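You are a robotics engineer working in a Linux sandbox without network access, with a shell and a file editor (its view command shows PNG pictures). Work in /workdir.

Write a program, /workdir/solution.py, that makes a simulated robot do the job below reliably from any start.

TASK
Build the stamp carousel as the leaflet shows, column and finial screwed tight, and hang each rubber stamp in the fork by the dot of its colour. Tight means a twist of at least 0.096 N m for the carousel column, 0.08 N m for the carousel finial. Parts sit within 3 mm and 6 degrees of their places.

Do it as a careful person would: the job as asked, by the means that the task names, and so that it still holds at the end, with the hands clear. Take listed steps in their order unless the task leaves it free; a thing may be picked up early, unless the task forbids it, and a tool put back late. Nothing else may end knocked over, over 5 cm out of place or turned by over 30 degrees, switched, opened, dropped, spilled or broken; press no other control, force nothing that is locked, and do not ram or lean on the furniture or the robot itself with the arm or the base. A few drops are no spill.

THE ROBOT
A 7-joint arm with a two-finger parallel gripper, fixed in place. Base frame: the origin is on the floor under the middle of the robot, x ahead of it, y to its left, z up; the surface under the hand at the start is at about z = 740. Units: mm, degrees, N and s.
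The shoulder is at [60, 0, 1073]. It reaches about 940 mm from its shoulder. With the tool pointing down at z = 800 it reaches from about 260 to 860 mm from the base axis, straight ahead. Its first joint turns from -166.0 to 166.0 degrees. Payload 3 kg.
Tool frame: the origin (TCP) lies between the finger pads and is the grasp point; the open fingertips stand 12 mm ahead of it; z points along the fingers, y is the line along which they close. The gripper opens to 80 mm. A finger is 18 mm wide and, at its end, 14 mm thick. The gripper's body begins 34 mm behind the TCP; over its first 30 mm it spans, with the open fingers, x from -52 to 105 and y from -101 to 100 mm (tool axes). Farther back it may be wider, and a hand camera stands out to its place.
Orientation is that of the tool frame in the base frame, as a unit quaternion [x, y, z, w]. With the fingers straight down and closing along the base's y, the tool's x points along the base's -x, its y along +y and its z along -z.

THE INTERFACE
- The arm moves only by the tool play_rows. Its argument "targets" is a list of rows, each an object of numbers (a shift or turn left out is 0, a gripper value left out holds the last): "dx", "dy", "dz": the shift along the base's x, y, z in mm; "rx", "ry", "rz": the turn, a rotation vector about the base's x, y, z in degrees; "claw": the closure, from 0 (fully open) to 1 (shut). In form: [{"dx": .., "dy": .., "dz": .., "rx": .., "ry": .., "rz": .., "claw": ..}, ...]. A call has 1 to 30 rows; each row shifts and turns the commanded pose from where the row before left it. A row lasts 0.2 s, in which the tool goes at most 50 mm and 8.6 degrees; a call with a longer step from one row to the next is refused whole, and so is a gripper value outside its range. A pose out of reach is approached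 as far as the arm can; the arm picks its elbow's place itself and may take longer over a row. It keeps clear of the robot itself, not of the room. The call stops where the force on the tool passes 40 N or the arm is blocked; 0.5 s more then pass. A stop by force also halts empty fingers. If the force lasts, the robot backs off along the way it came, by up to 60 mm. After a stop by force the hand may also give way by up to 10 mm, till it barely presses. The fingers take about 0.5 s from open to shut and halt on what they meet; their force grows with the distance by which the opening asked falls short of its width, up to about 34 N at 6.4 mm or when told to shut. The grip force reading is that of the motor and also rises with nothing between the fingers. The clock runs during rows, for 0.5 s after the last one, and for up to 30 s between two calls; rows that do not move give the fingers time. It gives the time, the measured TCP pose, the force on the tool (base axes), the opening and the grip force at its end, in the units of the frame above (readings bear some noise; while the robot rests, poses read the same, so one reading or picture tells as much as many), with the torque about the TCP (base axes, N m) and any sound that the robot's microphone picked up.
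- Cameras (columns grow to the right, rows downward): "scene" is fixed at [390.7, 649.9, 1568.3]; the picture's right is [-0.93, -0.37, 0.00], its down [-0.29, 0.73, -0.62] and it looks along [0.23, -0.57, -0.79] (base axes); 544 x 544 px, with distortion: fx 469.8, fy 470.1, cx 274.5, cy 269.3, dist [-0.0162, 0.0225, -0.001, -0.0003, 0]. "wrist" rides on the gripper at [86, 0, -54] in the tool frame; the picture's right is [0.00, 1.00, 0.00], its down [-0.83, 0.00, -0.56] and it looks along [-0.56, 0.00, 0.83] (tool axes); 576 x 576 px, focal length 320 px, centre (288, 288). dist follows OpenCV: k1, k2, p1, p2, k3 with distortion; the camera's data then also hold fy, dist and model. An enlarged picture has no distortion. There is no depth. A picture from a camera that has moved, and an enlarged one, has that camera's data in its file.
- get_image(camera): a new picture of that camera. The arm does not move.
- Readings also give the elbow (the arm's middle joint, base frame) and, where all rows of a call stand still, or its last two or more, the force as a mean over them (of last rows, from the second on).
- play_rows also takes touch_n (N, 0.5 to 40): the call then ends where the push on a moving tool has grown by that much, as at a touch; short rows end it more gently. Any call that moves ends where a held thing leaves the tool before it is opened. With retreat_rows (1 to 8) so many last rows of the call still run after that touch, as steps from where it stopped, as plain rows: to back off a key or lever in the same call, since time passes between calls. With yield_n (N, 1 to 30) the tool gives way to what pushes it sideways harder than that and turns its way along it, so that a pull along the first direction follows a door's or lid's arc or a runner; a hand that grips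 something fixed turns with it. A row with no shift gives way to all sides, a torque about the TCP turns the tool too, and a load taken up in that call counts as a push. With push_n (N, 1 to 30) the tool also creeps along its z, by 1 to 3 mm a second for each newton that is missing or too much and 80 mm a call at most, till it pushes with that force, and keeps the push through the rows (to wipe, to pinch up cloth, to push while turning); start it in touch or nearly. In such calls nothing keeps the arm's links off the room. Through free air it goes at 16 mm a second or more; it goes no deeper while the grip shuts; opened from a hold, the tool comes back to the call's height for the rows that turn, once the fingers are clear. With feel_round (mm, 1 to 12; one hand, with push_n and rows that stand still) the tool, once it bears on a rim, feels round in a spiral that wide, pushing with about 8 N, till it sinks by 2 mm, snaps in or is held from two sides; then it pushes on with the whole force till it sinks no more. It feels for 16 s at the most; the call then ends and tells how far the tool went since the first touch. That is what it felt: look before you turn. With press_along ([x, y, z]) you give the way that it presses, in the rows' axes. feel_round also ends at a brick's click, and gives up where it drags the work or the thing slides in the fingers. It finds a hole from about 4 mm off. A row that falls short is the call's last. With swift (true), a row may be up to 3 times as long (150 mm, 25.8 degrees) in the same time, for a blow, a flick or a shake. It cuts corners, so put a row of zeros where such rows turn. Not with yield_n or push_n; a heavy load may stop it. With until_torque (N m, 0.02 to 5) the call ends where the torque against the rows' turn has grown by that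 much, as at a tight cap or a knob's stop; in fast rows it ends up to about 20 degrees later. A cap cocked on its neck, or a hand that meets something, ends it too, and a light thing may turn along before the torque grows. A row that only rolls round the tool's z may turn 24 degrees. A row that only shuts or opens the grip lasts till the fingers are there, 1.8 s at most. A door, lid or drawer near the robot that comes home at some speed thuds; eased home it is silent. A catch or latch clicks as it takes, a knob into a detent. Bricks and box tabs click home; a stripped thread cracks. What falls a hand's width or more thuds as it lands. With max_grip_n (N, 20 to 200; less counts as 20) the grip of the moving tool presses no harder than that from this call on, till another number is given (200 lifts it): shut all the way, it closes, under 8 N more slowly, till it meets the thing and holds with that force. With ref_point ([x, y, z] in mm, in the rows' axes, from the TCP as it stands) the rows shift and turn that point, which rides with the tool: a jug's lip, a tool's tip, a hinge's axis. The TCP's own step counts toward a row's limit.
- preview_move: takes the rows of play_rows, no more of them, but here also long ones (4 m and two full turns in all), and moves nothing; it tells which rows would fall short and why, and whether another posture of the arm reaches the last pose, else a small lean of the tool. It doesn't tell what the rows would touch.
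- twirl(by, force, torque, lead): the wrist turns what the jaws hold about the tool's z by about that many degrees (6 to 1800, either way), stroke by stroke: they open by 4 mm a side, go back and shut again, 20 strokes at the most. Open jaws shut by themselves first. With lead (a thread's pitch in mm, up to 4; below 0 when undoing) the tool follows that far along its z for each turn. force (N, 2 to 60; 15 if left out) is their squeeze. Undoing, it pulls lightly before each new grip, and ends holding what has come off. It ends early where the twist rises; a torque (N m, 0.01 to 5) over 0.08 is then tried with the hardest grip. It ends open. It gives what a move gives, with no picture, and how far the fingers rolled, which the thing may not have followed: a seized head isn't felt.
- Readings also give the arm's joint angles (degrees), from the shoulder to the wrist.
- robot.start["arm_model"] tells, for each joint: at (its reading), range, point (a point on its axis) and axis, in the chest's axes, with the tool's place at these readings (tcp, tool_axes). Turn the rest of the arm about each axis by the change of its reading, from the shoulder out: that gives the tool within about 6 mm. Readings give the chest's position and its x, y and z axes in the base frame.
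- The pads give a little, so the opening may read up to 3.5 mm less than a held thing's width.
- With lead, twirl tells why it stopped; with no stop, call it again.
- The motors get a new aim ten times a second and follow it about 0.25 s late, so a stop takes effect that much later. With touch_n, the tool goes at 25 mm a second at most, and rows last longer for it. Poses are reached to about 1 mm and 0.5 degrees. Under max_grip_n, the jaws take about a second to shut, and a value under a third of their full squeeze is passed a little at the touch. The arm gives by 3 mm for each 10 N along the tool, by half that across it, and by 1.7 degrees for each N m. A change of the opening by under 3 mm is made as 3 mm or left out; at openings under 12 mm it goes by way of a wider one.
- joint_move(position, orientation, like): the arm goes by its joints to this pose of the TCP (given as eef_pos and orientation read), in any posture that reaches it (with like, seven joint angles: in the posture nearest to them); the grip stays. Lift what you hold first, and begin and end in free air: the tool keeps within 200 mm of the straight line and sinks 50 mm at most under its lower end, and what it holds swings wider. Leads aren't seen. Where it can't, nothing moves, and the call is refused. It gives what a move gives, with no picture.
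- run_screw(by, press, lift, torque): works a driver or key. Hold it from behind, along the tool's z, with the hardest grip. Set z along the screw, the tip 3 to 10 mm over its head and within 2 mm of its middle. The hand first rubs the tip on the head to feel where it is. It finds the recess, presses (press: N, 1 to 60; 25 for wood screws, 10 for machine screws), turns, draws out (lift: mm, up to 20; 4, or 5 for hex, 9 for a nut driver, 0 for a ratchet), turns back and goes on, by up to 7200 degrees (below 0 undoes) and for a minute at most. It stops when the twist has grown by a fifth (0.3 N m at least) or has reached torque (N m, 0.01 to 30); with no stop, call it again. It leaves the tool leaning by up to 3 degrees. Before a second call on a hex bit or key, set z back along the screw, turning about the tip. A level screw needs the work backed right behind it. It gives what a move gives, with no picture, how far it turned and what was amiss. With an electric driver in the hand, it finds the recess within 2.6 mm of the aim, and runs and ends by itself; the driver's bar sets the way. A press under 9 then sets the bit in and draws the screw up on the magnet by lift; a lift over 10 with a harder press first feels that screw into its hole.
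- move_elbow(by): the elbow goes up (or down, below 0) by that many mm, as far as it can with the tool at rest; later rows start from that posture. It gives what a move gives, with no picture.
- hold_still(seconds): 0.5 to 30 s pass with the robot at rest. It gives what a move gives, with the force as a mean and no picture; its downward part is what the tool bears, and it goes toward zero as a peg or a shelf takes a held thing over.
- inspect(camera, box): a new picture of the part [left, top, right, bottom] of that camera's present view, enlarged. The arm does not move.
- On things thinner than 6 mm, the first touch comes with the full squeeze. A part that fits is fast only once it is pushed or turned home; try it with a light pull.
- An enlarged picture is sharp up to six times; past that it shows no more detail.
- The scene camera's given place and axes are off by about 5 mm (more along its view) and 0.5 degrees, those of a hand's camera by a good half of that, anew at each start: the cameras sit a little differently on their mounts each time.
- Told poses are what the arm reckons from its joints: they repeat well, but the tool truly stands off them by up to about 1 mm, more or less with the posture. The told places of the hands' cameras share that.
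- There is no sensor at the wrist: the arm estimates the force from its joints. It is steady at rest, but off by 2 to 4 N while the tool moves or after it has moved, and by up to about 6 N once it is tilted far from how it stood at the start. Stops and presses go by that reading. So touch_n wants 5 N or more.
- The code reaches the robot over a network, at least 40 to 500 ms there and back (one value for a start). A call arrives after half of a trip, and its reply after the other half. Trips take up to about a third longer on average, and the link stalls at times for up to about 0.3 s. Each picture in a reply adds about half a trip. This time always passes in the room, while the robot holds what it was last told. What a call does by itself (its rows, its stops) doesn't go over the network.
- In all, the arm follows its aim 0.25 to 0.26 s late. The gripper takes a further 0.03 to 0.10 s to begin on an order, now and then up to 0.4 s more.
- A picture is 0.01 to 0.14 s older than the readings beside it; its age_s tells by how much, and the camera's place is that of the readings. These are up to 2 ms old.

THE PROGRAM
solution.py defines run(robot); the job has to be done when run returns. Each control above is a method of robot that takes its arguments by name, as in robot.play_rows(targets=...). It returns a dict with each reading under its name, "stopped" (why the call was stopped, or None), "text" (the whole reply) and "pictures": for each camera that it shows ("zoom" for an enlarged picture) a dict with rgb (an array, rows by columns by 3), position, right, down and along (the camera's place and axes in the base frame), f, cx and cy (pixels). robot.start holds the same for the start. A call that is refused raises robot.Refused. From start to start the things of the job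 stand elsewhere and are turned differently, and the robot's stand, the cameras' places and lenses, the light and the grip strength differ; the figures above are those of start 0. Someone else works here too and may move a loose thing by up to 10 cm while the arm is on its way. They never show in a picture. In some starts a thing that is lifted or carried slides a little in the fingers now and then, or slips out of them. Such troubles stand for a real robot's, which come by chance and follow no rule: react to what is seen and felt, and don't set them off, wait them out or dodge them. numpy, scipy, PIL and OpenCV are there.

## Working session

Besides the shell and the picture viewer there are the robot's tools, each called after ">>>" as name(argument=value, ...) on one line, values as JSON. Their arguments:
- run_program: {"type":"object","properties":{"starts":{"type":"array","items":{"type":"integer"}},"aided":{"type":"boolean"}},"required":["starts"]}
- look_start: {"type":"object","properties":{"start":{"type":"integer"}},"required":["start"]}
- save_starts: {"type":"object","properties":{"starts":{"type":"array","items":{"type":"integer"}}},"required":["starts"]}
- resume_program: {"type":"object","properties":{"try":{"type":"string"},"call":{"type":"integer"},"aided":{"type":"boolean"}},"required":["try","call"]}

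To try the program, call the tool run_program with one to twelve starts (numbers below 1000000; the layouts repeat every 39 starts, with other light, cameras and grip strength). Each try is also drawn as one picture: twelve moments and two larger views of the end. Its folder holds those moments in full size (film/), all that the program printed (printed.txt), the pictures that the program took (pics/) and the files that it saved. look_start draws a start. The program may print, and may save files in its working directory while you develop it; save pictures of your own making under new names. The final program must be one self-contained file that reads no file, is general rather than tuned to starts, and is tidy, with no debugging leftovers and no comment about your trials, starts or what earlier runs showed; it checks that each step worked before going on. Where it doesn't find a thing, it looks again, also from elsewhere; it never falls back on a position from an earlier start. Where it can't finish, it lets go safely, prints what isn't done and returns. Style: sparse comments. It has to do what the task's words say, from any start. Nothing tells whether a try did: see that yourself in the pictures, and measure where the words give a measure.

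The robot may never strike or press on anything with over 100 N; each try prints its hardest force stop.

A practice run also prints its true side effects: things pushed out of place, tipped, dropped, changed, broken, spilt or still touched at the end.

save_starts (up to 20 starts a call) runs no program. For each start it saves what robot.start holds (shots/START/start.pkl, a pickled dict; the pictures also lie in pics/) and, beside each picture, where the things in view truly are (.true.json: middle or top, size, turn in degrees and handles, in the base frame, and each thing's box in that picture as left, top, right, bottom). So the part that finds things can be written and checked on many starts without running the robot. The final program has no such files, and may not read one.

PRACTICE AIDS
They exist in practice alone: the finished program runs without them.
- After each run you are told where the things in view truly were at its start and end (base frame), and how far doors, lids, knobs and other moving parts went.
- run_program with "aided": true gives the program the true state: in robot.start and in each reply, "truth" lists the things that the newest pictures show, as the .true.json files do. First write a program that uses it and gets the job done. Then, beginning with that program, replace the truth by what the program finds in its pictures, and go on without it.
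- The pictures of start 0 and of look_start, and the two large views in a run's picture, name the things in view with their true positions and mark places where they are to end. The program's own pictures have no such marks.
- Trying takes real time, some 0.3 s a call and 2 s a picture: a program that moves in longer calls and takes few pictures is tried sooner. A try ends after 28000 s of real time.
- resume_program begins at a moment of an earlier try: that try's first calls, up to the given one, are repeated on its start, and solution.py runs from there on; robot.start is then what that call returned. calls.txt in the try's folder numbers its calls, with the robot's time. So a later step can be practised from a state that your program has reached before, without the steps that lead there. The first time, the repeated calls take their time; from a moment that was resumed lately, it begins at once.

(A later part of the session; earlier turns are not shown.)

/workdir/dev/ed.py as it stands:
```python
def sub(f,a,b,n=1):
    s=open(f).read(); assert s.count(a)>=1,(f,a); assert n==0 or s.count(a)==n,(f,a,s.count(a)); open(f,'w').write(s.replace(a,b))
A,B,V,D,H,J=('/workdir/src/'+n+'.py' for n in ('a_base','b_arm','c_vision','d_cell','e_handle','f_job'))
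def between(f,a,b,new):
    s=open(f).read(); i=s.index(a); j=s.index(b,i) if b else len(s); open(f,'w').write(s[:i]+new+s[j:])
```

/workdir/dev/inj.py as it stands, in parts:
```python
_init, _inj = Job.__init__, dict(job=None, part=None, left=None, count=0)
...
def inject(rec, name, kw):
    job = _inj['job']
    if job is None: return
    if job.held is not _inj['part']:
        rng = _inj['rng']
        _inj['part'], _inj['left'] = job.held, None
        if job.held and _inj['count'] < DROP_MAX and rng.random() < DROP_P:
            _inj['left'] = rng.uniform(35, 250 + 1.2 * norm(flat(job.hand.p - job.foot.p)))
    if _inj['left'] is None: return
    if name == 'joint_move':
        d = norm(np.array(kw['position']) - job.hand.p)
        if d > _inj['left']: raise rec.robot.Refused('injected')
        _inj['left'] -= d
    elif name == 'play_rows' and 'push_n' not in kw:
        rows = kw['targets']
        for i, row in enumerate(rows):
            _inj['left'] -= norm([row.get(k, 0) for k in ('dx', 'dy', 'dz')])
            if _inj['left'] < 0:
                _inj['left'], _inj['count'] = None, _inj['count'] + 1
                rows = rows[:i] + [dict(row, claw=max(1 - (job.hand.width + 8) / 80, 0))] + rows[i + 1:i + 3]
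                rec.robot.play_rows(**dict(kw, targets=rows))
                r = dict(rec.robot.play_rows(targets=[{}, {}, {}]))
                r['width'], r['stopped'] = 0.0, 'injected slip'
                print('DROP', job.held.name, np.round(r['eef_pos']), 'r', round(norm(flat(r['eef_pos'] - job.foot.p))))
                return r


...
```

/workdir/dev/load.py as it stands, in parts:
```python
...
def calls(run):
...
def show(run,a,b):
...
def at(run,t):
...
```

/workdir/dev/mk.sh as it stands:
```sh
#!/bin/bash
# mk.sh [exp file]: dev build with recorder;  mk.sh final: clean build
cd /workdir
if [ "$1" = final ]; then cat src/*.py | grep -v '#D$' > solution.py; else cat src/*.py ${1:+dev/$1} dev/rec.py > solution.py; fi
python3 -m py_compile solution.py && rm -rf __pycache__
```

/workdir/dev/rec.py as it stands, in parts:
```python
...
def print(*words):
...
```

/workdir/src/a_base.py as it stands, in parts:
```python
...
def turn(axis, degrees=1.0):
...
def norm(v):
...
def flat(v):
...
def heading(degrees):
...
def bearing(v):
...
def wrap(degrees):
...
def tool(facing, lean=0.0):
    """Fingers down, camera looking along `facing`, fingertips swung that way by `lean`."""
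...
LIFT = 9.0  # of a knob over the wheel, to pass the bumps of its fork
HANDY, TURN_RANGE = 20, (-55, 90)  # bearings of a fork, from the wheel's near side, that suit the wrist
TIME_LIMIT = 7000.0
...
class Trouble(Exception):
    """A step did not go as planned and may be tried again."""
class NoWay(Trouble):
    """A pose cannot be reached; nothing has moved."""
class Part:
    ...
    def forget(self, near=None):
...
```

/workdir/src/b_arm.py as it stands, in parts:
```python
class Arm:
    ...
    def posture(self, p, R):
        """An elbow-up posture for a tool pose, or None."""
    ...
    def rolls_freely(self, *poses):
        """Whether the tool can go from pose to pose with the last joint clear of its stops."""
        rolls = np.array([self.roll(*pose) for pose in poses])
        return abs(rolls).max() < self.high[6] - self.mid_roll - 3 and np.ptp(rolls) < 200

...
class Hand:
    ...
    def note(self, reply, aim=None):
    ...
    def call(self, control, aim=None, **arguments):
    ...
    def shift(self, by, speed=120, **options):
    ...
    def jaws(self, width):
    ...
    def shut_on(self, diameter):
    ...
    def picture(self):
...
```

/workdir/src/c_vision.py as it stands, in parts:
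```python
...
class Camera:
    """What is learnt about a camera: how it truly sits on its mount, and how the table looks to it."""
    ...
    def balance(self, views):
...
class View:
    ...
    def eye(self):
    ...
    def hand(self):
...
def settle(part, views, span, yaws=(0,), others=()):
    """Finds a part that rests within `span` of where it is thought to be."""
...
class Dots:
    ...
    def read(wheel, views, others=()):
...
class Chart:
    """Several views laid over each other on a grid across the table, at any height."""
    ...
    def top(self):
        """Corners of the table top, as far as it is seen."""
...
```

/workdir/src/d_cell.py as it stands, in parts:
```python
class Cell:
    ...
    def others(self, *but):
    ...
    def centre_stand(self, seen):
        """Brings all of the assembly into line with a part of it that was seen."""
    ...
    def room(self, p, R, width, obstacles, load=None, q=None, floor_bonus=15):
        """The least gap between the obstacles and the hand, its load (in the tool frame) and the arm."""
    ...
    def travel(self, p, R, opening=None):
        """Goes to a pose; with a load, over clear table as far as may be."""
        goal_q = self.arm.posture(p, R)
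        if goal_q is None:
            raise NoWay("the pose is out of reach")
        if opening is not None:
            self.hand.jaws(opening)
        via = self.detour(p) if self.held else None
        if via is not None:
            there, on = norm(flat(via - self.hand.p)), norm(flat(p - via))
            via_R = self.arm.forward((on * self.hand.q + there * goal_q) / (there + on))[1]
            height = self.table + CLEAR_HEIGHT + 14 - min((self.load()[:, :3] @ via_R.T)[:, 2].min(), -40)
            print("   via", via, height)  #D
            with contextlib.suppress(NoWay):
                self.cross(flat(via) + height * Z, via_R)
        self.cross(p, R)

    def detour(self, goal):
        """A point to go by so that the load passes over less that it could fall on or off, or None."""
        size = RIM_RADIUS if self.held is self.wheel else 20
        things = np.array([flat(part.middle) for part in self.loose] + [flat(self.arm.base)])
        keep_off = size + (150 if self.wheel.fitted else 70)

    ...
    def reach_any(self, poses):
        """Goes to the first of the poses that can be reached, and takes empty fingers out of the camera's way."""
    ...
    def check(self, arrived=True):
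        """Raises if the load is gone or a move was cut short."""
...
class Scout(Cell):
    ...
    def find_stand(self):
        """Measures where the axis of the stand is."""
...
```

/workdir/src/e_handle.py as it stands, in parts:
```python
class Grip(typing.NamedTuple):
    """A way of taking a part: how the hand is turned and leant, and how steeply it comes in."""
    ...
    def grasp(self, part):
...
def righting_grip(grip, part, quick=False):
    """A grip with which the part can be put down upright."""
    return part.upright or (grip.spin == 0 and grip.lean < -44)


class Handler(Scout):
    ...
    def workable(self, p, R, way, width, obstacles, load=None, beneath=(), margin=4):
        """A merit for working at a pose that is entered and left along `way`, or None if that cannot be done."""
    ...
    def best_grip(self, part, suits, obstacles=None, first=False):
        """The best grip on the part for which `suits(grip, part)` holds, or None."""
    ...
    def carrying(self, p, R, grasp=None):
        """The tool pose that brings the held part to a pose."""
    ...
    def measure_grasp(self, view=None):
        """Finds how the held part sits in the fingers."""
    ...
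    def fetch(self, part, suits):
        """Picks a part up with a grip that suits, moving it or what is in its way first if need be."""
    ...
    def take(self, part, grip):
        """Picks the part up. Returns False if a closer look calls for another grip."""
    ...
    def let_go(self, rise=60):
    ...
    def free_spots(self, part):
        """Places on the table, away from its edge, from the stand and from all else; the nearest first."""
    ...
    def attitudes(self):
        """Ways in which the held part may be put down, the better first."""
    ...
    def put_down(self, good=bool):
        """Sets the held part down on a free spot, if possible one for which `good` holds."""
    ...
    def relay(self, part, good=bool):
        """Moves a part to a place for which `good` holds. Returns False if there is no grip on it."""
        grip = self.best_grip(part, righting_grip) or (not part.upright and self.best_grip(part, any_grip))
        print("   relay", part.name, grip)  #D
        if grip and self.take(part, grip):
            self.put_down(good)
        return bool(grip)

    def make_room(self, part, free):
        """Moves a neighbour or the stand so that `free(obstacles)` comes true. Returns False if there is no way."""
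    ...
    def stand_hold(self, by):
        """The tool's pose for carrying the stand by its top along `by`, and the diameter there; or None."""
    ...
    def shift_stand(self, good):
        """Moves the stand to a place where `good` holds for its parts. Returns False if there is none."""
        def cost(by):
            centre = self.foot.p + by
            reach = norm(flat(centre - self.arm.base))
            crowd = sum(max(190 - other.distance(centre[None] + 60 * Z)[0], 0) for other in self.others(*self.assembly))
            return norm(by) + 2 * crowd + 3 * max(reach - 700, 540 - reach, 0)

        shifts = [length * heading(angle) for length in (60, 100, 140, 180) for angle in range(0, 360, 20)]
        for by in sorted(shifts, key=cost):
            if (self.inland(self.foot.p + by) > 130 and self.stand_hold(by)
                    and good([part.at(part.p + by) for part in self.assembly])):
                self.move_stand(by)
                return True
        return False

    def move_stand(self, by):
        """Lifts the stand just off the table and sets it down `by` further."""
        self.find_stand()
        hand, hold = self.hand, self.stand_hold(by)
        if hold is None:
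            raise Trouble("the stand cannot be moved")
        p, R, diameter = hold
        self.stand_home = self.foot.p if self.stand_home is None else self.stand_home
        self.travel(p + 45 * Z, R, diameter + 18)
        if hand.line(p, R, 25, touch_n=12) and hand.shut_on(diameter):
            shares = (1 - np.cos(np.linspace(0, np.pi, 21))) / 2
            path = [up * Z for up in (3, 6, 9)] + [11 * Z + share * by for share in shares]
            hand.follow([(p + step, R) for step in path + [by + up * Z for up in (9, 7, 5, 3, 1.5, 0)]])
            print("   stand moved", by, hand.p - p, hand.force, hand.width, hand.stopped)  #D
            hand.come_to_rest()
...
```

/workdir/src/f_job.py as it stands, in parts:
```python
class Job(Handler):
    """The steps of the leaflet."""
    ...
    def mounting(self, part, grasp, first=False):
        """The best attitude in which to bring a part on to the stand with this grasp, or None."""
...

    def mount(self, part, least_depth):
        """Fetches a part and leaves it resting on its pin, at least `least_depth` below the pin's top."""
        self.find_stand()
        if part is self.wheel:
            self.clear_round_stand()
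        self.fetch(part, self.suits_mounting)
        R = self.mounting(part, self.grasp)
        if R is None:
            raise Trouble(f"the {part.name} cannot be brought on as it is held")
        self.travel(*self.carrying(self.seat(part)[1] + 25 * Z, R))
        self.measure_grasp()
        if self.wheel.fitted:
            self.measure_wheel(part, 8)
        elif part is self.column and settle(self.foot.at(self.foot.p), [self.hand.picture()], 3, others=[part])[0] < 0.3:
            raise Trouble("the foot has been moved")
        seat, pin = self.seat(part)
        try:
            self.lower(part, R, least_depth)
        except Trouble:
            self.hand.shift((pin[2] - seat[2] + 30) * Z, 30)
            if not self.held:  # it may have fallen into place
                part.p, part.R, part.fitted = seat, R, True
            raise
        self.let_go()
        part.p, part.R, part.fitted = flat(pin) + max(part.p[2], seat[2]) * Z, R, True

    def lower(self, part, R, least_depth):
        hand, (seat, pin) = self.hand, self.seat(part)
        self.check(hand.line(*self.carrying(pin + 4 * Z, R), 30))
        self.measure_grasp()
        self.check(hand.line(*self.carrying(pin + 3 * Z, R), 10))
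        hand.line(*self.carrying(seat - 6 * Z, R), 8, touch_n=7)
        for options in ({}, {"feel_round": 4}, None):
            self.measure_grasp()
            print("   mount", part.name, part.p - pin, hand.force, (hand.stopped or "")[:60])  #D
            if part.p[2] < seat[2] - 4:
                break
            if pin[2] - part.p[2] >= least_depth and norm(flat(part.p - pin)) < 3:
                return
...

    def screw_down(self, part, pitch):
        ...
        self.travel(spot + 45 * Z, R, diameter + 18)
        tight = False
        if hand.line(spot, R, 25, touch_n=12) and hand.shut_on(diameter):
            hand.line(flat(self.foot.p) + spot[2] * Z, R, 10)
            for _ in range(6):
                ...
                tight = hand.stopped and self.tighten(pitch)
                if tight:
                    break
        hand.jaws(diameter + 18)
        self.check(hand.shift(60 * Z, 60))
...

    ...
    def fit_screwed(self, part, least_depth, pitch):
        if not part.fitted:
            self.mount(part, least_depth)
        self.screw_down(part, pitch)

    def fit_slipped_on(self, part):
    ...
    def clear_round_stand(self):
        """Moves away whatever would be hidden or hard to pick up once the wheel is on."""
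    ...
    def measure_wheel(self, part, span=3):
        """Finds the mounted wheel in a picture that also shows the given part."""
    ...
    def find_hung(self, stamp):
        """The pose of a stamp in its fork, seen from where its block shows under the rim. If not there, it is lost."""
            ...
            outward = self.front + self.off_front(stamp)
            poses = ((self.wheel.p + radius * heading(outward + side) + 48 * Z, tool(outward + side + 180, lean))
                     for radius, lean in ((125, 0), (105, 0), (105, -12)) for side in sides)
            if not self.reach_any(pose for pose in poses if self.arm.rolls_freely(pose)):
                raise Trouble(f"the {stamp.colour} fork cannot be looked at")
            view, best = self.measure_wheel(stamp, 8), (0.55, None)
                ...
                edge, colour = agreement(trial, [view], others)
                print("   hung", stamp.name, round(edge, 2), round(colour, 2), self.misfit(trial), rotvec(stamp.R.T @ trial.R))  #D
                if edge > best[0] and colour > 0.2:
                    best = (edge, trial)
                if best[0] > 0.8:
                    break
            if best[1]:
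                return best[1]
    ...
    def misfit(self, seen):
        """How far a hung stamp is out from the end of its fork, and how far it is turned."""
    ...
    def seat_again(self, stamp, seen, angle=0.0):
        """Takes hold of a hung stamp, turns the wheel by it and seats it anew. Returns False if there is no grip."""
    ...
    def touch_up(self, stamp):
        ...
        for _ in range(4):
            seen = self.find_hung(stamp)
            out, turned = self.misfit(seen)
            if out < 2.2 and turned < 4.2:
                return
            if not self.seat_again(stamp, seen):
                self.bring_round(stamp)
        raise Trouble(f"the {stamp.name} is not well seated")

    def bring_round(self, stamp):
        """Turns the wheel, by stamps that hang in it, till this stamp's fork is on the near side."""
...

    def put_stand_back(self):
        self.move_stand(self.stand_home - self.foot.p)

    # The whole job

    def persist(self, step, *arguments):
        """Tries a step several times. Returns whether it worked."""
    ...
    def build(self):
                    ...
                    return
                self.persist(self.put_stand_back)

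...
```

```bash
cd /workdir; export OMP_NUM_THREADS=1; cat > dev/world.py <<'E'
"""Job object set up from the truth of an aided run at a call."""
exec(open('/workdir/dev/load.py').read())
for f in ('d_cell','e_handle','f_job'): exec(open(f'/workdir/src/{f}.py').read())
def truth_at(C,i):
    T={}
    for n,kw,r in C[:i+1]:
        if not isinstance(r,str): T.update({t['name']:t for t in r.get('truth',[])})
    return T
def world(run,i):
    C=calls(run); T=truth_at(C,i)
    class Rb:
        start=C[0][2]
        class Refused(Exception): pass
    job=Job(Rb()); job.hand.note([r for n,kw,r in C[:i+1] if not isinstance(r,str) and 'eef_pos' in r][-1])
    pics=C[0][2]['pictures']; vs=[View(pics['scene'],Camera()),View(pics['wrist'],job.camera,80)]
    for v in vs: v.camera.balance([v])
    job.top=Chart(vs,740,(-500,-1100),(1300,1100)).top()
    for part in job.parts:
        t=next((t for k,t in T.items() if (part.colour+' rubber' if part.colour else part.kind) in k),None)
        if t is None: continue
        part.R=turn(Z,t['yaw']); c=np.array(t['centre'],float)
        if part.kind=='leaflet': part.R=turn(Z,t['yaw']+90); 
        part.p=np.zeros(3); part.p=c-part.middle
        if part.kind=='leaflet':
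            part.R=max((turn(Z,t['yaw']+k*90) for k in range(4)),key=lambda R:R[:,0]@(c-job.arm.base)); part.p=flat(c)-100*part.R[:,0]+740*Z
        part.fitted=part.kind not in('leaflet','foot') and c[2]>835
    return job,T
E
cat > /tmp/a.py <<'E'
exec(open('/workdir/dev/world.py').read())
job,T=world('020_start37',906)
b=job.stamps[8]; b.p=np.array([428.,421.87,760.81]); b.R=turn(Z,bearing([.45,-.88]))@turn(Y,98)
g=Grip(0,-45); job.held,job.grasp=b,g.grasp(b)
print(job.grasp.p,job.grasp.R)
print([a[:,2] for a in job.attitudes()])
att=job.attitudes()[0]; print(att)
obst,load=job.others(),job.load()
for spot in job.free_spots(b)[:60:12]:
    out=[]
    for yaw in range(0,360,40):
        trial=b.at(np.zeros(3),turn(Z,yaw)@att); trial.p=spot-flat(trial.middle)-trial.lowest*Z
        p,R=job.carrying(trial.p,trial.R); q=job.arm.posture(p,R)
        out.append((q is not None, round(job.room(p,R,40,obst,load,q)), job.workable(p,R,60*Z,40,obst,load) is not None, job.best_grip(trial,job.suits_hanging,first=True) is not None))
    print(spot,out)
E
python3 /tmp/a.py 2>&1 | cut -c1-330; grep "^\[90[0-9]\]\|^\[91[0-9]\]" runs/020_start37/log.txt
```

```text
[46.74  0.   38.89] [[-0.6  0.  -0.8]
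 [ 0.   1.  -0. ]
 [ 0.8  0.  -0.6]]
[array([-0.,  0.,  1.]), array([1., 0., 0.])]
[[ 1.  0. -0.]
 [ 0.  1.  0.]
 [ 0. -0.  1.]]
[439.85 355.04 740.  ] [(False, 3, False, True), (False, 3, False, True), (True, 3, False, True), (True, 3, False, True), (True, 3, False, True), (True, 3, False, True), (True, 3, False, True), (False, 1, False, True), (True, 3, False, True)]
[361.88 320.03 740.  ] [(True, 3, False, True), (False, 3, False, True), (False, 3, False, True), (True, 3, False, True), (True, 3, False, True), (True, 3, False, True), (True, 3, False, True), (False, 3, False, True), (False, 3, False, True)]
[592.87 422.36 740.  ] [(True, 3, False, True), (False, 3, False, True), (True, 3, False, True), (True, 3, False, True), (False, 3, False, True), (False, 3, False, True), (False, 3, False, True), (False, 3, False, True), (True, 3, False, True)]
[557.48 257.05 740.  ] [(False, 3, False, True), (False, 3, False, True), (True, 3, False, True), (True, 3, False, True), (True, 3, False, True), (True, 3, False, True), (True, 3, False, True), (False, 3, False, True), (False, 3, False, True)]
[501.05 189.32 740.  ] [(False, 3, False, True), (False, 3, False, True), (True, 3, False, True), (True, 3, False, True), (True, 3, False, True), (True, 3, False, True), (True, 3, False, True), (False, 3, False, True), (False, 3, False, True)]
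[902]    refind blue stamp 0.9 0.85 [427.88 421.86 759.87] [-0.44 -0.23  0.49]
[906]    refind blue stamp 0.91 0.82 [428.   421.87 760.81] [0.12 0.01 0.94]
[911]    grasp blue stamp 0 0.88 [ 0.27 -0.64 -0.05] [ 0.32  0.35 -0.95]
[911]    park blue stamp [412.54 332.13 758.9 ] [ 0.77  0.64 -0.  ]
[916]    grasp blue stamp 0 0.88 [ 0.41 -0.54  0.16] [ 0.14 -0.07  0.12]
```

```bash
cd /workdir; grep -v "label\|grasp\|  wheel\|propped\|refind\|via" runs/020_start38/log.txt | sed -n '/^\[505\]/,/^\[1340\]/p' | head -70 | cut -c1-150
```

```text
[505] Trying again: the orange stamp slipped out of the fingers
[515]    look wheel 0.76 [501.43 502.96 866.86] [ 0.91 -0.51 -0.42] [-0.  0.  1.]
[524]    locate orange stamp [691.43 501.98 748.53] [0.29 0.96 0.07]
[527]    fetch orange stamp [691.43 501.98 748.53] [0.29 0.96 0.07] None
[527]    relay orange stamp None
[527]    make room orange stamp ['foot']
[536]    look wheel 0.84 [501.29 502.75 866.89] [-0.14 -0.2   0.03] [-0. -0.  1.]
[541]    stand moved [-45.96  38.57   0.  ] [-45.39  38.65   1.18] [  2.9   0.5 -12.4] 23.8 None
[554]    look wheel 0.76 [458.45 543.1  866.92] [2.65 1.8  0.03] [-0.  0.  1.]
[557]    fetch orange stamp [691.43 501.98 748.53] [0.29 0.96 0.07] None
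[557]    relay orange stamp Grip(spin=0, lean=30, slant=0)
[568] Trying again: the fingers did not close on the orange stamp
[579]    look wheel 0.81 [458.23 543.2  866.85] [-0.22  0.1  -0.07] [-0.  0.  1.]
[582]    fetch orange stamp [690.95 498.49 747.2 ] [0.29 0.95 0.09] None
[582]    relay orange stamp None
[582]    make room orange stamp ['blue stamp']
[582]    relay blue stamp Grip(spin=0, lean=0, slant=0)
[590]    fetch orange stamp [690.95 498.49 747.2 ] [0.29 0.95 0.09] None
[590]    relay orange stamp None
[590]    make room orange stamp ['blue stamp']
[590]    relay blue stamp Grip(spin=0, lean=0, slant=0)
[603]    park blue stamp [436.95 226.99 738.72] [0. 0. 1.]
[618]    fetch orange stamp [690.95 498.49 747.2 ] [0.29 0.95 0.09] None
[618]    relay orange stamp Grip(spin=0, lean=30, slant=0)
[630] Trying again: the orange stamp slipped out of the fingers
[641]    look wheel 0.81 [458.43 543.06 867.17] [ 0.2  -0.14  0.32] [-0.  0.  1.]
[650]    locate orange stamp [685.1  512.16 748.21] [0.3  0.95 0.07]
[653]    fetch orange stamp [685.1  512.16 748.21] [0.3  0.95 0.07] None
[653]    relay orange stamp None
[653]    make room orange stamp ['foot']
[662]    look wheel 0.83 [458.33 542.76 866.78] [-0.1  -0.3  -0.39] [-0.  0.  1.]
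[667]    stand moved [-56.38  20.52   0.  ] [-55.73  20.74   0.48] [  2.7  -1.  -14.4] 24.0 None
[680]    look wheel 0.8 [402.92 564.6  866.78] [ 0.42  1.2  -0.  ] [0. 0. 1.]
[683]    fetch orange stamp [685.1  512.16 748.21] [0.3  0.95 0.07] None
[683]    relay orange stamp None
[688]    dragged orange stamp [-45.   -77.94   0.  ] [-43.24 -74.83 -10.47] [ 3.4  4.1 10.7] None
[699]    locate orange stamp [656.54 460.18 749.01] [0.28 0.96 0.05]
[702]    fetch orange stamp [656.54 460.18 749.01] [0.28 0.96 0.05] None
[702]    relay orange stamp Grip(spin=0, lean=15, slant=0)
[719]    park orange stamp [185.5  442.49 750.72] [-0.94 -0.34 -0.  ]
[741]    locate orange stamp [184.68 443.88 747.64] [-0.94 -0.34  0.05]
[744]    fetch orange stamp [184.68 443.88 747.64] [-0.94 -0.34  0.05] None
[744]    relay orange stamp Grip(spin=0, lean=-45, slant=0)
[758]    park orange stamp [152.   430.3  738.72] [0. 0. 1.]
[772]    fetch orange stamp [152.   430.3  738.72] [0. 0. 1.] Grip(spin=0, lean=0, slant=0)
[787]    refused joint_move injected
[788] DROP orange stamp [288. 441. 900.] r 169
[789] Trying again: the orange stamp slipped out of the fingers
[799]    look wheel 0.91 [402.96 564.53 866.96] [ 0.04 -0.07  0.18] [-0.  0.  1.]
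[808]    locate orange stamp [245.36 428.53 757.95] [-0.9  -0.41 -0.15]
[811]    fetch orange stamp [245.36 428.53 757.95] [-0.9  -0.41 -0.15] None
[811]    relay orange stamp Grip(spin=0, lean=-45, slant=0)
[825]    park orange stamp [145.81 395.19 757.72] [ 0.17  0.98 -0.  ]
[846]    locate orange stamp [146.09 399.74 759.38] [ 0.17  0.97 -0.14]
[849]    fetch orange stamp [146.09 399.74 759.38] [ 0.17  0.97 -0.14] None
[849]    relay orange stamp Grip(spin=0, lean=-45, slant=0)
[863]    park orange stamp [145.81 395.19 757.72] [ 0.17  0.98 -0.  ]
[884]    locate orange stamp [146.14 399.68 758.77] [ 0.17  0.97 -0.14]
[887]    fetch orange stamp [146.14 399.68 758.77] [ 0.17  0.97 -0.14] None
[887]    relay orange stamp Grip(spin=0, lean=-45, slant=0)
[901]    park orange stamp [145.81 395.19 757.72] [0.17 0.98 0.  ]
[922]    locate orange stamp [145.72 399.72 758.87] [ 0.17  0.97 -0.15]
[925]    fetch orange stamp [145.72 399.72 758.87] [ 0.17  0.97 -0.15] None
[925]    relay orange stamp Grip(spin=0, lean=-45, slant=0)
[939]    park orange stamp [145.81 395.19 757.72] [ 0.17  0.98 -0.  ]
[960]    locate orange stamp [146.1  399.74 759.24] [ 0.17  0.98 -0.14]
[963]    fetch orange stamp [146.1  399.74 759.24] [ 0.17  0.98 -0.14] None
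[963]    relay orange stamp Grip(spin=0, lean=-45, slant=0)
[977]    park orange stamp [145.81 395.19 757.72] [ 0.17  0.98 -0.  ]
[998]    locate orange stamp [146.15 399.76 758.65] [ 0.17  0.98 -0.14]
```

```bash
cd /workdir; grep -v "label\|grasp\|  wheel\|propped\|refind\|via" runs/020_start38/log.txt | sed 's/np.float64//' | awk -F'[][]' '$2>1790' | grep -v "==" | sed -E 's/([0-9]\.[0-9])[0-9]{6,}/\1/g' | head -64 | cut -c1-130
```

```text
[1791]    hung green stamp 0.94 0.44 ((-0.0), 1.4) [-1.45  0.03  0.14]
[1794]    hung yellow stamp 0.92 0.35 ((-0.1), 1.7) [-1.33 -0.04 -1.18]
[1797]    hung orange stamp 0.94 0.54 ((0.3), 1.2) [-1.19  0.    0.26]
[1800]    hung red stamp 0.95 0.6 ((0.3), 1.5) [-1.33  0.01  0.86]
[1803]    hung white stamp 0.9 0.63 ((-0.0), 1.1) [-0.86 -0.58  0.48]
[1812]    look wheel 0.87 [402.79 564.35 866.9 ] [-0.57 -0.71 -0.59] [-0.  0.  1.]
[1817]    stand moved [ 97.93 -62.31   0.  ] [101.41 -60.25  22.88] [ 2.3 -2.  20.9] 22.2 None
[1820] Trying again: a move was cut short: it fell short
[1830]    look wheel 0.18 [511.71 510.08 866.45] [ 7.51  5.88 -0.45] [0.01 0.   1.  ]
[1839]    look wheel 0.17 [511.62 509.32 865.54] [ 7.42  5.12 -1.36] [ 0.02 -0.01  1.  ]
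[1875]    look wheel 0.85 [424.58 545.24 866.73] [ 0.64 -0.74 -0.17] [-0.  0.  1.]
[1875]    realigned [0.73 1.07 1.13 1.01 0.91 1.03 1.15 1.06 0.68 0.12]
[1884]    look wheel 0.87 [424.65 545.22 866.72] [ 0.07 -0.02 -0.01] [-0.  0.  1.]
[1889]    stand moved [ 76.71 -42.49   0.  ] [ 77.75 -42.52   0.58] [  1.4  -1.5 -13.6] 23.5 None
[1902]    look wheel 0.69 [502.12 501.92 866.67] [-0.28 -0.78 -0.05] [ 0. -0.  1.]
[1905]    hung black stamp 0.85 0.72 ((1.4), 4.9) [-1.24  0.31  4.79]
[1920] SKEW black stamp 8 1.5
[1927]    hung black stamp 0.84 0.77 ((2.0), 8.2) [-0.75  0.59  8.19]
[1947]    hung black stamp 0.87 0.73 ((0.5), 1.5) [-1.46  0.34 -0.47]
[1950]    hung brown stamp 0.8 0.66 ((2.8), 3.4) [-1.5  -0.04  3.14]
[1973]    hung brown stamp 0.83 0.66 ((1.1), 1.5) [-1.49 -0.08  0.53]
[1976]    hung pink stamp 0.86 0.61 ((4.0), 6.4) [-1.14 -0.14  6.32]
[1994] SKEW pink stamp 8 0.0
[2001]    hung pink stamp 0.91 0.61 ((-0.0), 8.1) [-1.19 -0.19  8.03]
[2019] SKEW pink stamp -30 4.0
[2027]    hung pink stamp 0.75 0.68 ((3.6), 20.4) [ -0.61  -0.09 -20.44]
[2027]    hung pink stamp 0.94 0.7 ((3.6), 30.5) [ -0.58  -0.11 -30.57]
[2047]    hung pink stamp 0.93 0.64 ((-0.1), 1.1) [-1.1  -0.11  0.  ]
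[2050]    hung purple stamp 0.04 0.07 ((2.1), 3.6) [-1.25  0.19 -3.38]
[2050]    hung purple stamp 0.2 0.01 ((15.5), 88.6) [ 0.59 -0.14 88.67]
[2053]    hung purple stamp 0.13 0.05 ((0.2), 7.4) [-0.5   2.37 -7.03]
[2053]    hung purple stamp 0.1 0.1 ((-9.0), 50.6) [-0.65 -0.48 50.67]
[2053] Trying again: the purple stamp is not in its fork
[2063]    look wheel 0.76 [501.78 501.81 866.9 ] [0.2  0.32 0.29] [-0. -0.  1.]
[2072]    locate purple stamp None [0. 0. 1.]
[2091]    locate purple stamp [560.24 465.12 747.38] [ 0.85 -0.52  0.06]
[2094]    hung blue stamp 0.93 0.35 ((2.6), 9.0) [-0.7  -0.03  9.03]
[2117]    hung blue stamp 0.93 0.28 ((0.4), 1.4) [-0.84  0.   -1.23]
[2120]    fetch purple stamp [560.24 465.12 747.38] [ 0.85 -0.52  0.06] None
[2120]    relay purple stamp None
[2120]    make room purple stamp ['foot']
[2129]    look wheel 0.8 [502.23 502.47 866.97] [ 0.53 -0.41 -0.33] [-0.  0.  1.]
[2134]    stand moved [-76.6   64.28   0.  ] [-76.03  63.83   0.28] [  1.1   0.2 -12.7] 23.5 None
[2147]    look wheel 0.92 [426.31 566.96 866.86] [ 0.21  0.76 -0.11] [-0.  0.  1.]
[2150]    fetch purple stamp [560.24 465.12 747.38] [ 0.85 -0.52  0.06] None
[2150]    relay purple stamp Grip(spin=0, lean=-45, slant=0)
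[2164]    park purple stamp [665.28 389.94 738.72] [ 0. -0.  1.]
[2178]    fetch purple stamp [665.28 389.94 738.72] [ 0. -0.  1.] Grip(spin=15, lean=0, slant=0)
[2213]    hung purple stamp 0.92 0.49 ((0.4), 1.5) [-1.42  0.03  0.51]
[2216]    hung blue stamp 0.94 0.29 ((0.3), 1.6) [-1.29 -0.02 -1.08]
[2219]    hung green stamp 0.95 0.5 ((0.2), 3.7) [-1.25  0.   -3.51]
[2222]    hung yellow stamp 0.95 0.62 ((0.7), 4.8) [-1.2   0.11 -4.7 ]
[2245]    hung yellow stamp 0.94 0.6 ((0.4), 1.3) [-1.09  0.06  0.73]
[2250]    hung orange stamp 0.92 0.6 ((4.7), 8.0) [-1.08  0.65 -7.92]
[2272]    hung orange stamp 0.88 0.58 ((0.6), 2.1) [ 0.51 -0.18  2.04]
[2275]    hung red stamp 0.08 0.07 ((-1.8), 5.7) [-0.08 -2.01 -5.35]
[2275]    hung red stamp 0.21 0.02 ((15.5), 18.9) [  0.33   0.05 -18.92]
[2278]    hung red stamp 0.14 0.11 ((1.9), 14.1) [ -0.97  -1.1  -14.03]
[2278]    hung red stamp 0.1 0.14 ((13.2), 69.8) [ 0.78 -0.49 69.88]
[2278] Trying again: the red stamp is not in its fork
[2288]    look wheel 0.9 [426.38 567.11 866.82] [-0.11  0.22  0.04] [-0.  0.  1.]
[2297]    locate red stamp None [-0.  0.  1.]
[2315]    locate red stamp [355.04 620.48 747.13] [0.87 0.49 0.09]
[2318]    hung brown stamp 0.8 0.6 ((0.4), 1.8) [ 1.78 -0.06  0.57]
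```

```bash
cd /workdir; export OMP_NUM_THREADS=1; grep "Trying\|== black\|hung black" runs/020_start6/log.txt | awk -F'[][]' '$2>1000' | cut -c1-100; grep "^\[2[89][0-9]\]\|^\[3[01][0-9]\]" runs/020_start6/log.txt | cut -c1-130;  cat > /tmp/a.py <<'E'
exec(open('/workdir/dev/world.py').read())
show('020_start6',292,300); show('020_start38',562,569); show('020_start38',623,631)
job,T=world('020_start6',1048)
print(job.leaflet.p,job.leaflet.R[:,0],T['carousel leaflet'],job.foot.p)
c=job.wheel.p; s=T['black rubber stamp']['centre']; o=bearing(np.array(s)-c); print(wrap(o-job.front))
for radius,lean in ((125,0),(105,0),(105,-12)):
    print([(job.arm.posture(*pose) is not None, round(job.room(*pose,80,job.others()))) for side in (0,14,-14,28,-28) for pose in [(c+radius*heading(o+side)+48*Z,tool(o+side+180,lean))]])
E
python3 /tmp/a.py | cut -c1-220 | grep -v "inspect\|hold_"
```

```text
[1048]    == black stamp at 1935.1
[1048] Trying again: the black fork cannot be looked at
[1058] Trying again: the black fork cannot be looked at
[1067] Trying again: the black fork cannot be looked at
[1076] Trying again: the black fork cannot be looked at
[1085] Trying again: the black fork cannot be looked at
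[1094] Trying again: the black fork cannot be looked at
[1103] Trying again: the black fork cannot be looked at
[1112] Trying again: the black fork cannot be looked at
[1159]    == black stamp at 2117.8
[1159] Trying again: the black fork cannot be looked at
[1168] Trying again: the black fork cannot be looked at
[1177] Trying again: the black fork cannot be looked at
[1186] Trying again: the black fork cannot be looked at
[1195] Trying again: the black fork cannot be looked at
[1204] Trying again: the black fork cannot be looked at
[1213] Trying again: the black fork cannot be looked at
[1222] Trying again: the black fork cannot be looked at
[1276]    == black stamp at 2325.9
[1279]    hung black stamp 0.85 0.7 (np.float64(1.677649453054025), 1.38827161069272) [-1.27  0.29 -
[285]    look wheel 0.95 [709.6  151.51 868.36] [-0.03 -0.07  0.2 ] [-0. -0.  1.]
[288]    fetch collar [526.62 123.08 740.22] [-0.  0.  1.] Grip(spin=-150, lean=-22, slant=0)
[293]    refind collar 0.82 0.92 [526.74 122.59 740.22] [ 0.12 -0.49 -0.  ]
[297]    refind collar 0.07 0.0 [530.13 126.52 740.22] [3.39 3.94 0.  ]
[299] Trying again: the fingers did not close on the collar
[310]    look wheel 0.95 [709.6  151.52 868.34] [-0.    0.02 -0.03] [-0. -0.  1.]
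[313]    astray collar 0.002075276723722132 4.1383850631122927e-07
294 play_rows 614.3 [525.7, 123.3, 826.5] F [0.8, 0.0, 0.7] w 40.0 q [ 17  16  -2 141 -56  24 -62]  {}
295 play_rows 618.0 [525.9, 123.5, 755.7] F [0.6, 0.6, 1.2] w 40.0 q [ 20  28  -6 135 -67  19 -49]  {'touch_n': 12}
298 play_rows 620.4 [525.9, 123.4, 755.8] F [0.5, 0.6, 1.2] w 40.0 q [ 20  28  -6 135 -67  19 -49]  {}
299 play_rows 622.6 [525.7, 123.2, 826.1] F [0.2, 0.6, -1.8] w 40.0 q [ 16  16  -1 141 -56  24 -62]  {}
563 play_rows 1293.6 [707.0, 553.2, 824.6] F [0.7, -2.3, -0.4] w 39.6 q [ 37  67   4  57  24  34 -53]  {}
564 play_rows 1297.4 [706.9, 553.4, 754.7] F [-0.2, -1.0, -1.4] w 39.6 q [ 37  78   5  47  23  33 -54]  {'touch_n': 12}
567 play_rows 1300.0 [707.0, 553.3, 754.9] F [-0.1, -0.8, -1.4] w 39.6 q [ 37  78   5  47  23  33 -54]  {}
568 play_rows 1302.3 [707.5, 553.7, 824.4] F [0.2, -0.7, -0.7] w 39.6 q [ 36  67   5  56  23  34 -53]  {}
624 play_rows 1390.4 [708.9, 555.6, 823.8] F [0.6, -2.0, -1.1] w 39.6 q [ 37  68   4  55  24  35 -53]  {}
625 play_rows 1394.1 [708.7, 555.5, 754.0] F [1.6, -1.5, 1.0] w 39.6 q [ 37  79   5  44  23  34 -54]  {'touch_n': 12}
628 play_rows 1396.9 [708.7, 555.5, 754.0] F [3.0, -0.8, 0.6] w 23.1 q [ 37  79   5  44  23  34 -54]  {}
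629 play_rows 1398.0 [708.6, 555.7, 759.7] F [0.2, -2.0, -2.0] w 23.1 q [ 37  78   5  46  23  34 -54]  {}
630 play_rows 1400.0 [708.3, 555.2, 812.6] F [-0.1, -1.7, -1.9] w 0.0 q [ 36  69   5  54  23  34 -53] stopped in row 6: the held thing left the tool; the commanded pose is  {}
[931.02 186.75 740.  ] [ 1.   -0.02  0.  ] {'name': 'carousel leaflet', 'centre': [1031.0, 185.0, 873.0], 'size': [420.0, 193.0, 265.0], 'yaw': -91.0, 'tilt': 0, 'foot_top_z': [740.0, 1005.0]} [685. 289. 740.]
-159.8012871046712
[(False, 38), (True, 31), (False, 32), (False, 34), (False, 34)]
[(True, 20), (True, 14), (True, 15), (True, 15), (True, 15)]
[(True, 21), (True, 15), (True, 16), (True, 16), (True, 16)]
```

```bash
cd /workdir; export OMP_NUM_THREADS=1; cat > /tmp/e.py <<'E'
exec(open('/workdir/dev/ed.py').read())
sub(H,'''    return part.upright or (grip.spin == 0 and grip.lean < -44)''','''    return part.upright or (grip.spin == 0 and grip.lean < -44 and grip.grasp(part).R[2, 2] < -0.67)''')
sub(H,'''        if grip and self.take(part, grip):
            self.put_down(good)
''','''        if grip and self.take(part, grip):
            self.put_down(good)
            if not part.upright:
                part.failed_grips.append(grip)
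''')
sub(A,'(-55, 90)','(-45, 95)')
sub(B,'self.high[6] - self.mid_roll - 3 and','self.high[6] - self.mid_roll and')
sub(J,'''            poses = ((self.wheel.p + radius * heading(outward + side) + 48 * Z, tool(outward + side + 180, lean))
                     for radius, lean in ((125, 0), (105, 0), (105, -12)) for side in sides)
            if not self.reach_any(pose for pose in poses if self.arm.rolls_freely(pose)):
                raise Trouble(''','''            poses = ((self.wheel.p + radius * heading(outward + side) + height * Z, tool(outward + side + 180))
                     for radius, height in ((125, 48), (108, 64), (92, 72)) for side in sides)
            if not self.reach_any(pose for pose in poses if self.arm.rolls_freely(pose)):
                raise NoWay(''')
sub(J,'if edge > best[0] and colour > 0.2:','if edge > best[0] and colour > 0.05:')
sub(J,'round(colour, 2), self.misfit(trial),','round(colour, 2), np.array(self.misfit(trial)),')
sub(J,'''            seen = self.find_hung(stamp)
            out, turned = self.misfit(seen)
            if out < 2.2 and turned < 4.2:
                return
            if not self.seat_again(stamp, seen):
                self.bring_round(stamp)
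''','''            with contextlib.suppress(NoWay):
                seen = self.find_hung(stamp)
                out, turned = self.misfit(seen)
                if out < 2.2 and turned < 4.2:
                    return
                if self.seat_again(stamp, seen):
                    continue
            self.bring_round(stamp)
''')
between(J,'    def mount(self, part, least_depth):','    def lower(','''    def mount(self, part, least_depth):
        """Fetches a part and leaves it resting on its pin, at least `least_depth` below the pin's top."""
        self.find_stand()
        if part is self.wheel:
            self.clear_round_stand()
        self.fetch(part, self.suits_mounting)
        hand, R = self.hand, self.mounting(part, self.grasp)
        if R is None:
            raise Trouble(f"the {part.name} cannot be brought on as it is held")
        try:
            self.travel(*self.carrying(self.seat(part)[1] + 25 * Z, R))
            self.measure_grasp()
            if self.wheel.fitted:
                self.measure_wheel(part, 8)
            elif part is self.column and settle(self.foot.at(self.foot.p), [hand.picture()], 3, others=[part])[0] < 0.3:
                raise Trouble("the foot has been moved")
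            self.lower(part, R, least_depth)
        except Trouble:
            seat, pin = self.seat(part)
            if norm(flat(hand.p - pin)) < 15:
                hand.shift((pin[2] - seat[2] + 30) * Z, 30)
                if not self.held:  # it may have fallen into place
                    part.p, part.R, part.fitted = seat, R, True
            raise
        self.let_go()
        seat, _ = self.seat(part)
        part.p, part.R, part.fitted = flat(seat) + max(part.p[2], seat[2]) * Z, R, True

    def put_on(self, part, least_depth):
        """Mounts a part unless it is on its pin already, where one that is nowhere else may well be."""
        if self.foot.p is not None:
            if part.p is None:
                part.p, part.R = self.seat(part)[0], np.eye(3)
            part.fitted |= part.upright and norm(flat(part.p - self.foot.p)) < 6
        if not part.fitted:
            self.mount(part, least_depth)

''')
sub(J,'''        if not part.fitted:
            self.mount(part, least_depth)
        self.screw_down(part, pitch)''','''        self.put_on(part, least_depth)
        self.screw_down(part, pitch)''')
sub(J,'''        if not part.fitted:
            seat, pin = self.seat(part)
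            self.mount(part, pin[2] - seat[2] - 2.5)
''','''        seat, pin = self.seat(part)
        self.put_on(part, pin[2] - seat[2] - 2.5)
''')
between(H,'    def move_stand(self, by):',None,'''    def move_stand(self, goal):
        """Carries the stand, just off the table, to a place."""
        hand = self.hand
        self.stand_home = self.foot.p if self.stand_home is None else self.stand_home
        self.find_stand()
        for _ in range(4):
            by = flat(goal - self.foot.p)
            hold = self.stand_hold(by)
            if hold is None:
                break
            p, R, diameter = hold
            self.travel(p + 45 * Z, R, diameter + 18)
            if hand.line(p, R, 25, touch_n=12) and hand.shut_on(diameter):
                self.bear_stand(by)
                self.centre_stand(self.foot.at(flat(hand.p)))
            hand.jaws(diameter + 18)
            self.check(hand.shift(60 * Z, 60))
            self.find_stand()
            if norm(goal - self.foot.p) < 12:
                return
        raise Trouble("the stand cannot be moved")

    def bear_stand(self, by):
        """Shifts the gripped stand in short steps, and stops once its weight is no longer felt."""
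        hand, count = self.hand, 1 + int(norm(by) / 14)
        bare, level = hand.force[2], hand.p[2]
        for step in [6 * Z] + [by / count] * count:
            if not hand.shift(step, 20) or hand.force[2] > bare - 5:
                hand.shift(-flat(step) / 2, 20)
                break
        print("   stand borne", by, bare, hand.force, hand.width, hand.stopped)  #D
        hand.shift((level - 0.5 - hand.aim[0][2]) * Z, 6)
''')
sub(H,'                self.move_stand(by)\n','                self.move_stand(self.foot.p + by)\n')
sub(J,'''    def put_stand_back(self):
        self.move_stand(self.stand_home - self.foot.p)

''','')
sub(J,'self.persist(self.put_stand_back)','self.persist(self.move_stand, self.stand_home)')
E
python3 /tmp/e.py; dev/mk.sh inj.py
cat > /tmp/a.py <<'E'
exec(open('/workdir/dev/world.py').read())
import re
# find_hung estimate against truth
rows=[]
for run in ('020_start6','020_start12','020_start38','020_start37'):
    C=calls(run)
    for line in open(f'/workdir/runs/{run}/log.txt'):
        m=re.match(r'\[(\d+)\]\s+hung (\w+) stamp ([\d.]+) ([\d.]+) \((?:np.float64\()?([-\d.e]+)\)?, ([\d.]+)\) \[(.*)\]',line)
        if m and float(m[3])>0.55:
            T={t['name']:t for t in C[int(m[1])][2].get('truth',[])}
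            t,w=T.get(m[2]+' rubber stamp'),T.get('carousel wheel')
            if t and w:
                d=np.array(t['centre'])-w['centre']; yaw=float(m[7].split()[2])
                rows.append((float(m[3]),float(m[4]),81.5+float(m[5])-np.hypot(*d[:2]),yaw-wrap(t['yaw']-90-bearing(d)),np.hypot(*d[:2])))
r=np.array(rows); print(len(r)); print(np.percentile(r,[0,5,25,50,75,95,100],axis=0))
E
python3 /tmp/a.py
```

```text
155
[[  0.65   0.19  -0.85 -47.21  80.52]
 [  0.74   0.29  -0.26  -0.99  80.65]
 [  0.83   0.43   0.12  -0.38  81.1 ]
 [  0.9    0.56   0.41   0.13  81.57]
 [  0.93   0.64   0.69   0.47  82.29]
 [  0.95   0.7    0.98   1.03  84.72]
 [  0.96   0.77   1.48  47.16  86.03]]
```

```bash
cd /workdir; export OMP_NUM_THREADS=1; cat > /tmp/e.py <<'E'
exec(open('/workdir/dev/ed.py').read())
sub(J,'''                    best = (edge, trial)
                if best[0] > 0.8:
                    break
''','''                    best = (edge + 0.02, trial)
''')
sub(J,'if out < 2.2 and turned < 4.2:','if out < 2.4 and turned < 4.3:')
sub(J,'''        tight = False
        if hand.line(spot, R, 25, touch_n=12) and hand.shut_on(diameter):
''','''        tight, gripped = False, hand.line(spot, R, 25, touch_n=12) and hand.shut_on(diameter)
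        if gripped:
''')
sub(J,'''        if tight:
            part.p = self.seat(part)[0]
        seen''','''        if not gripped:
            part.forget()
            raise Trouble(f"the fingers did not close on the {part.name}")
        if tight:
            part.p = self.seat(part)[0]
        seen''')
I='/workdir/dev/inj.py'
sub(I,'''    if _inj['left'] is None: return
''','''    if _inj['left'] is None: return
    if job.held is job.wheel: _inj['left'] = min(_inj['left'], max(norm(flat(job.hand.p - job.foot.p)) - 110, 0) + 40) if norm(flat(job.hand.p - job.foot.p)) > 150 else 1e9
''')
E
python3 /tmp/e.py; dev/mk.sh inj.py
```

```text
(no output)
```

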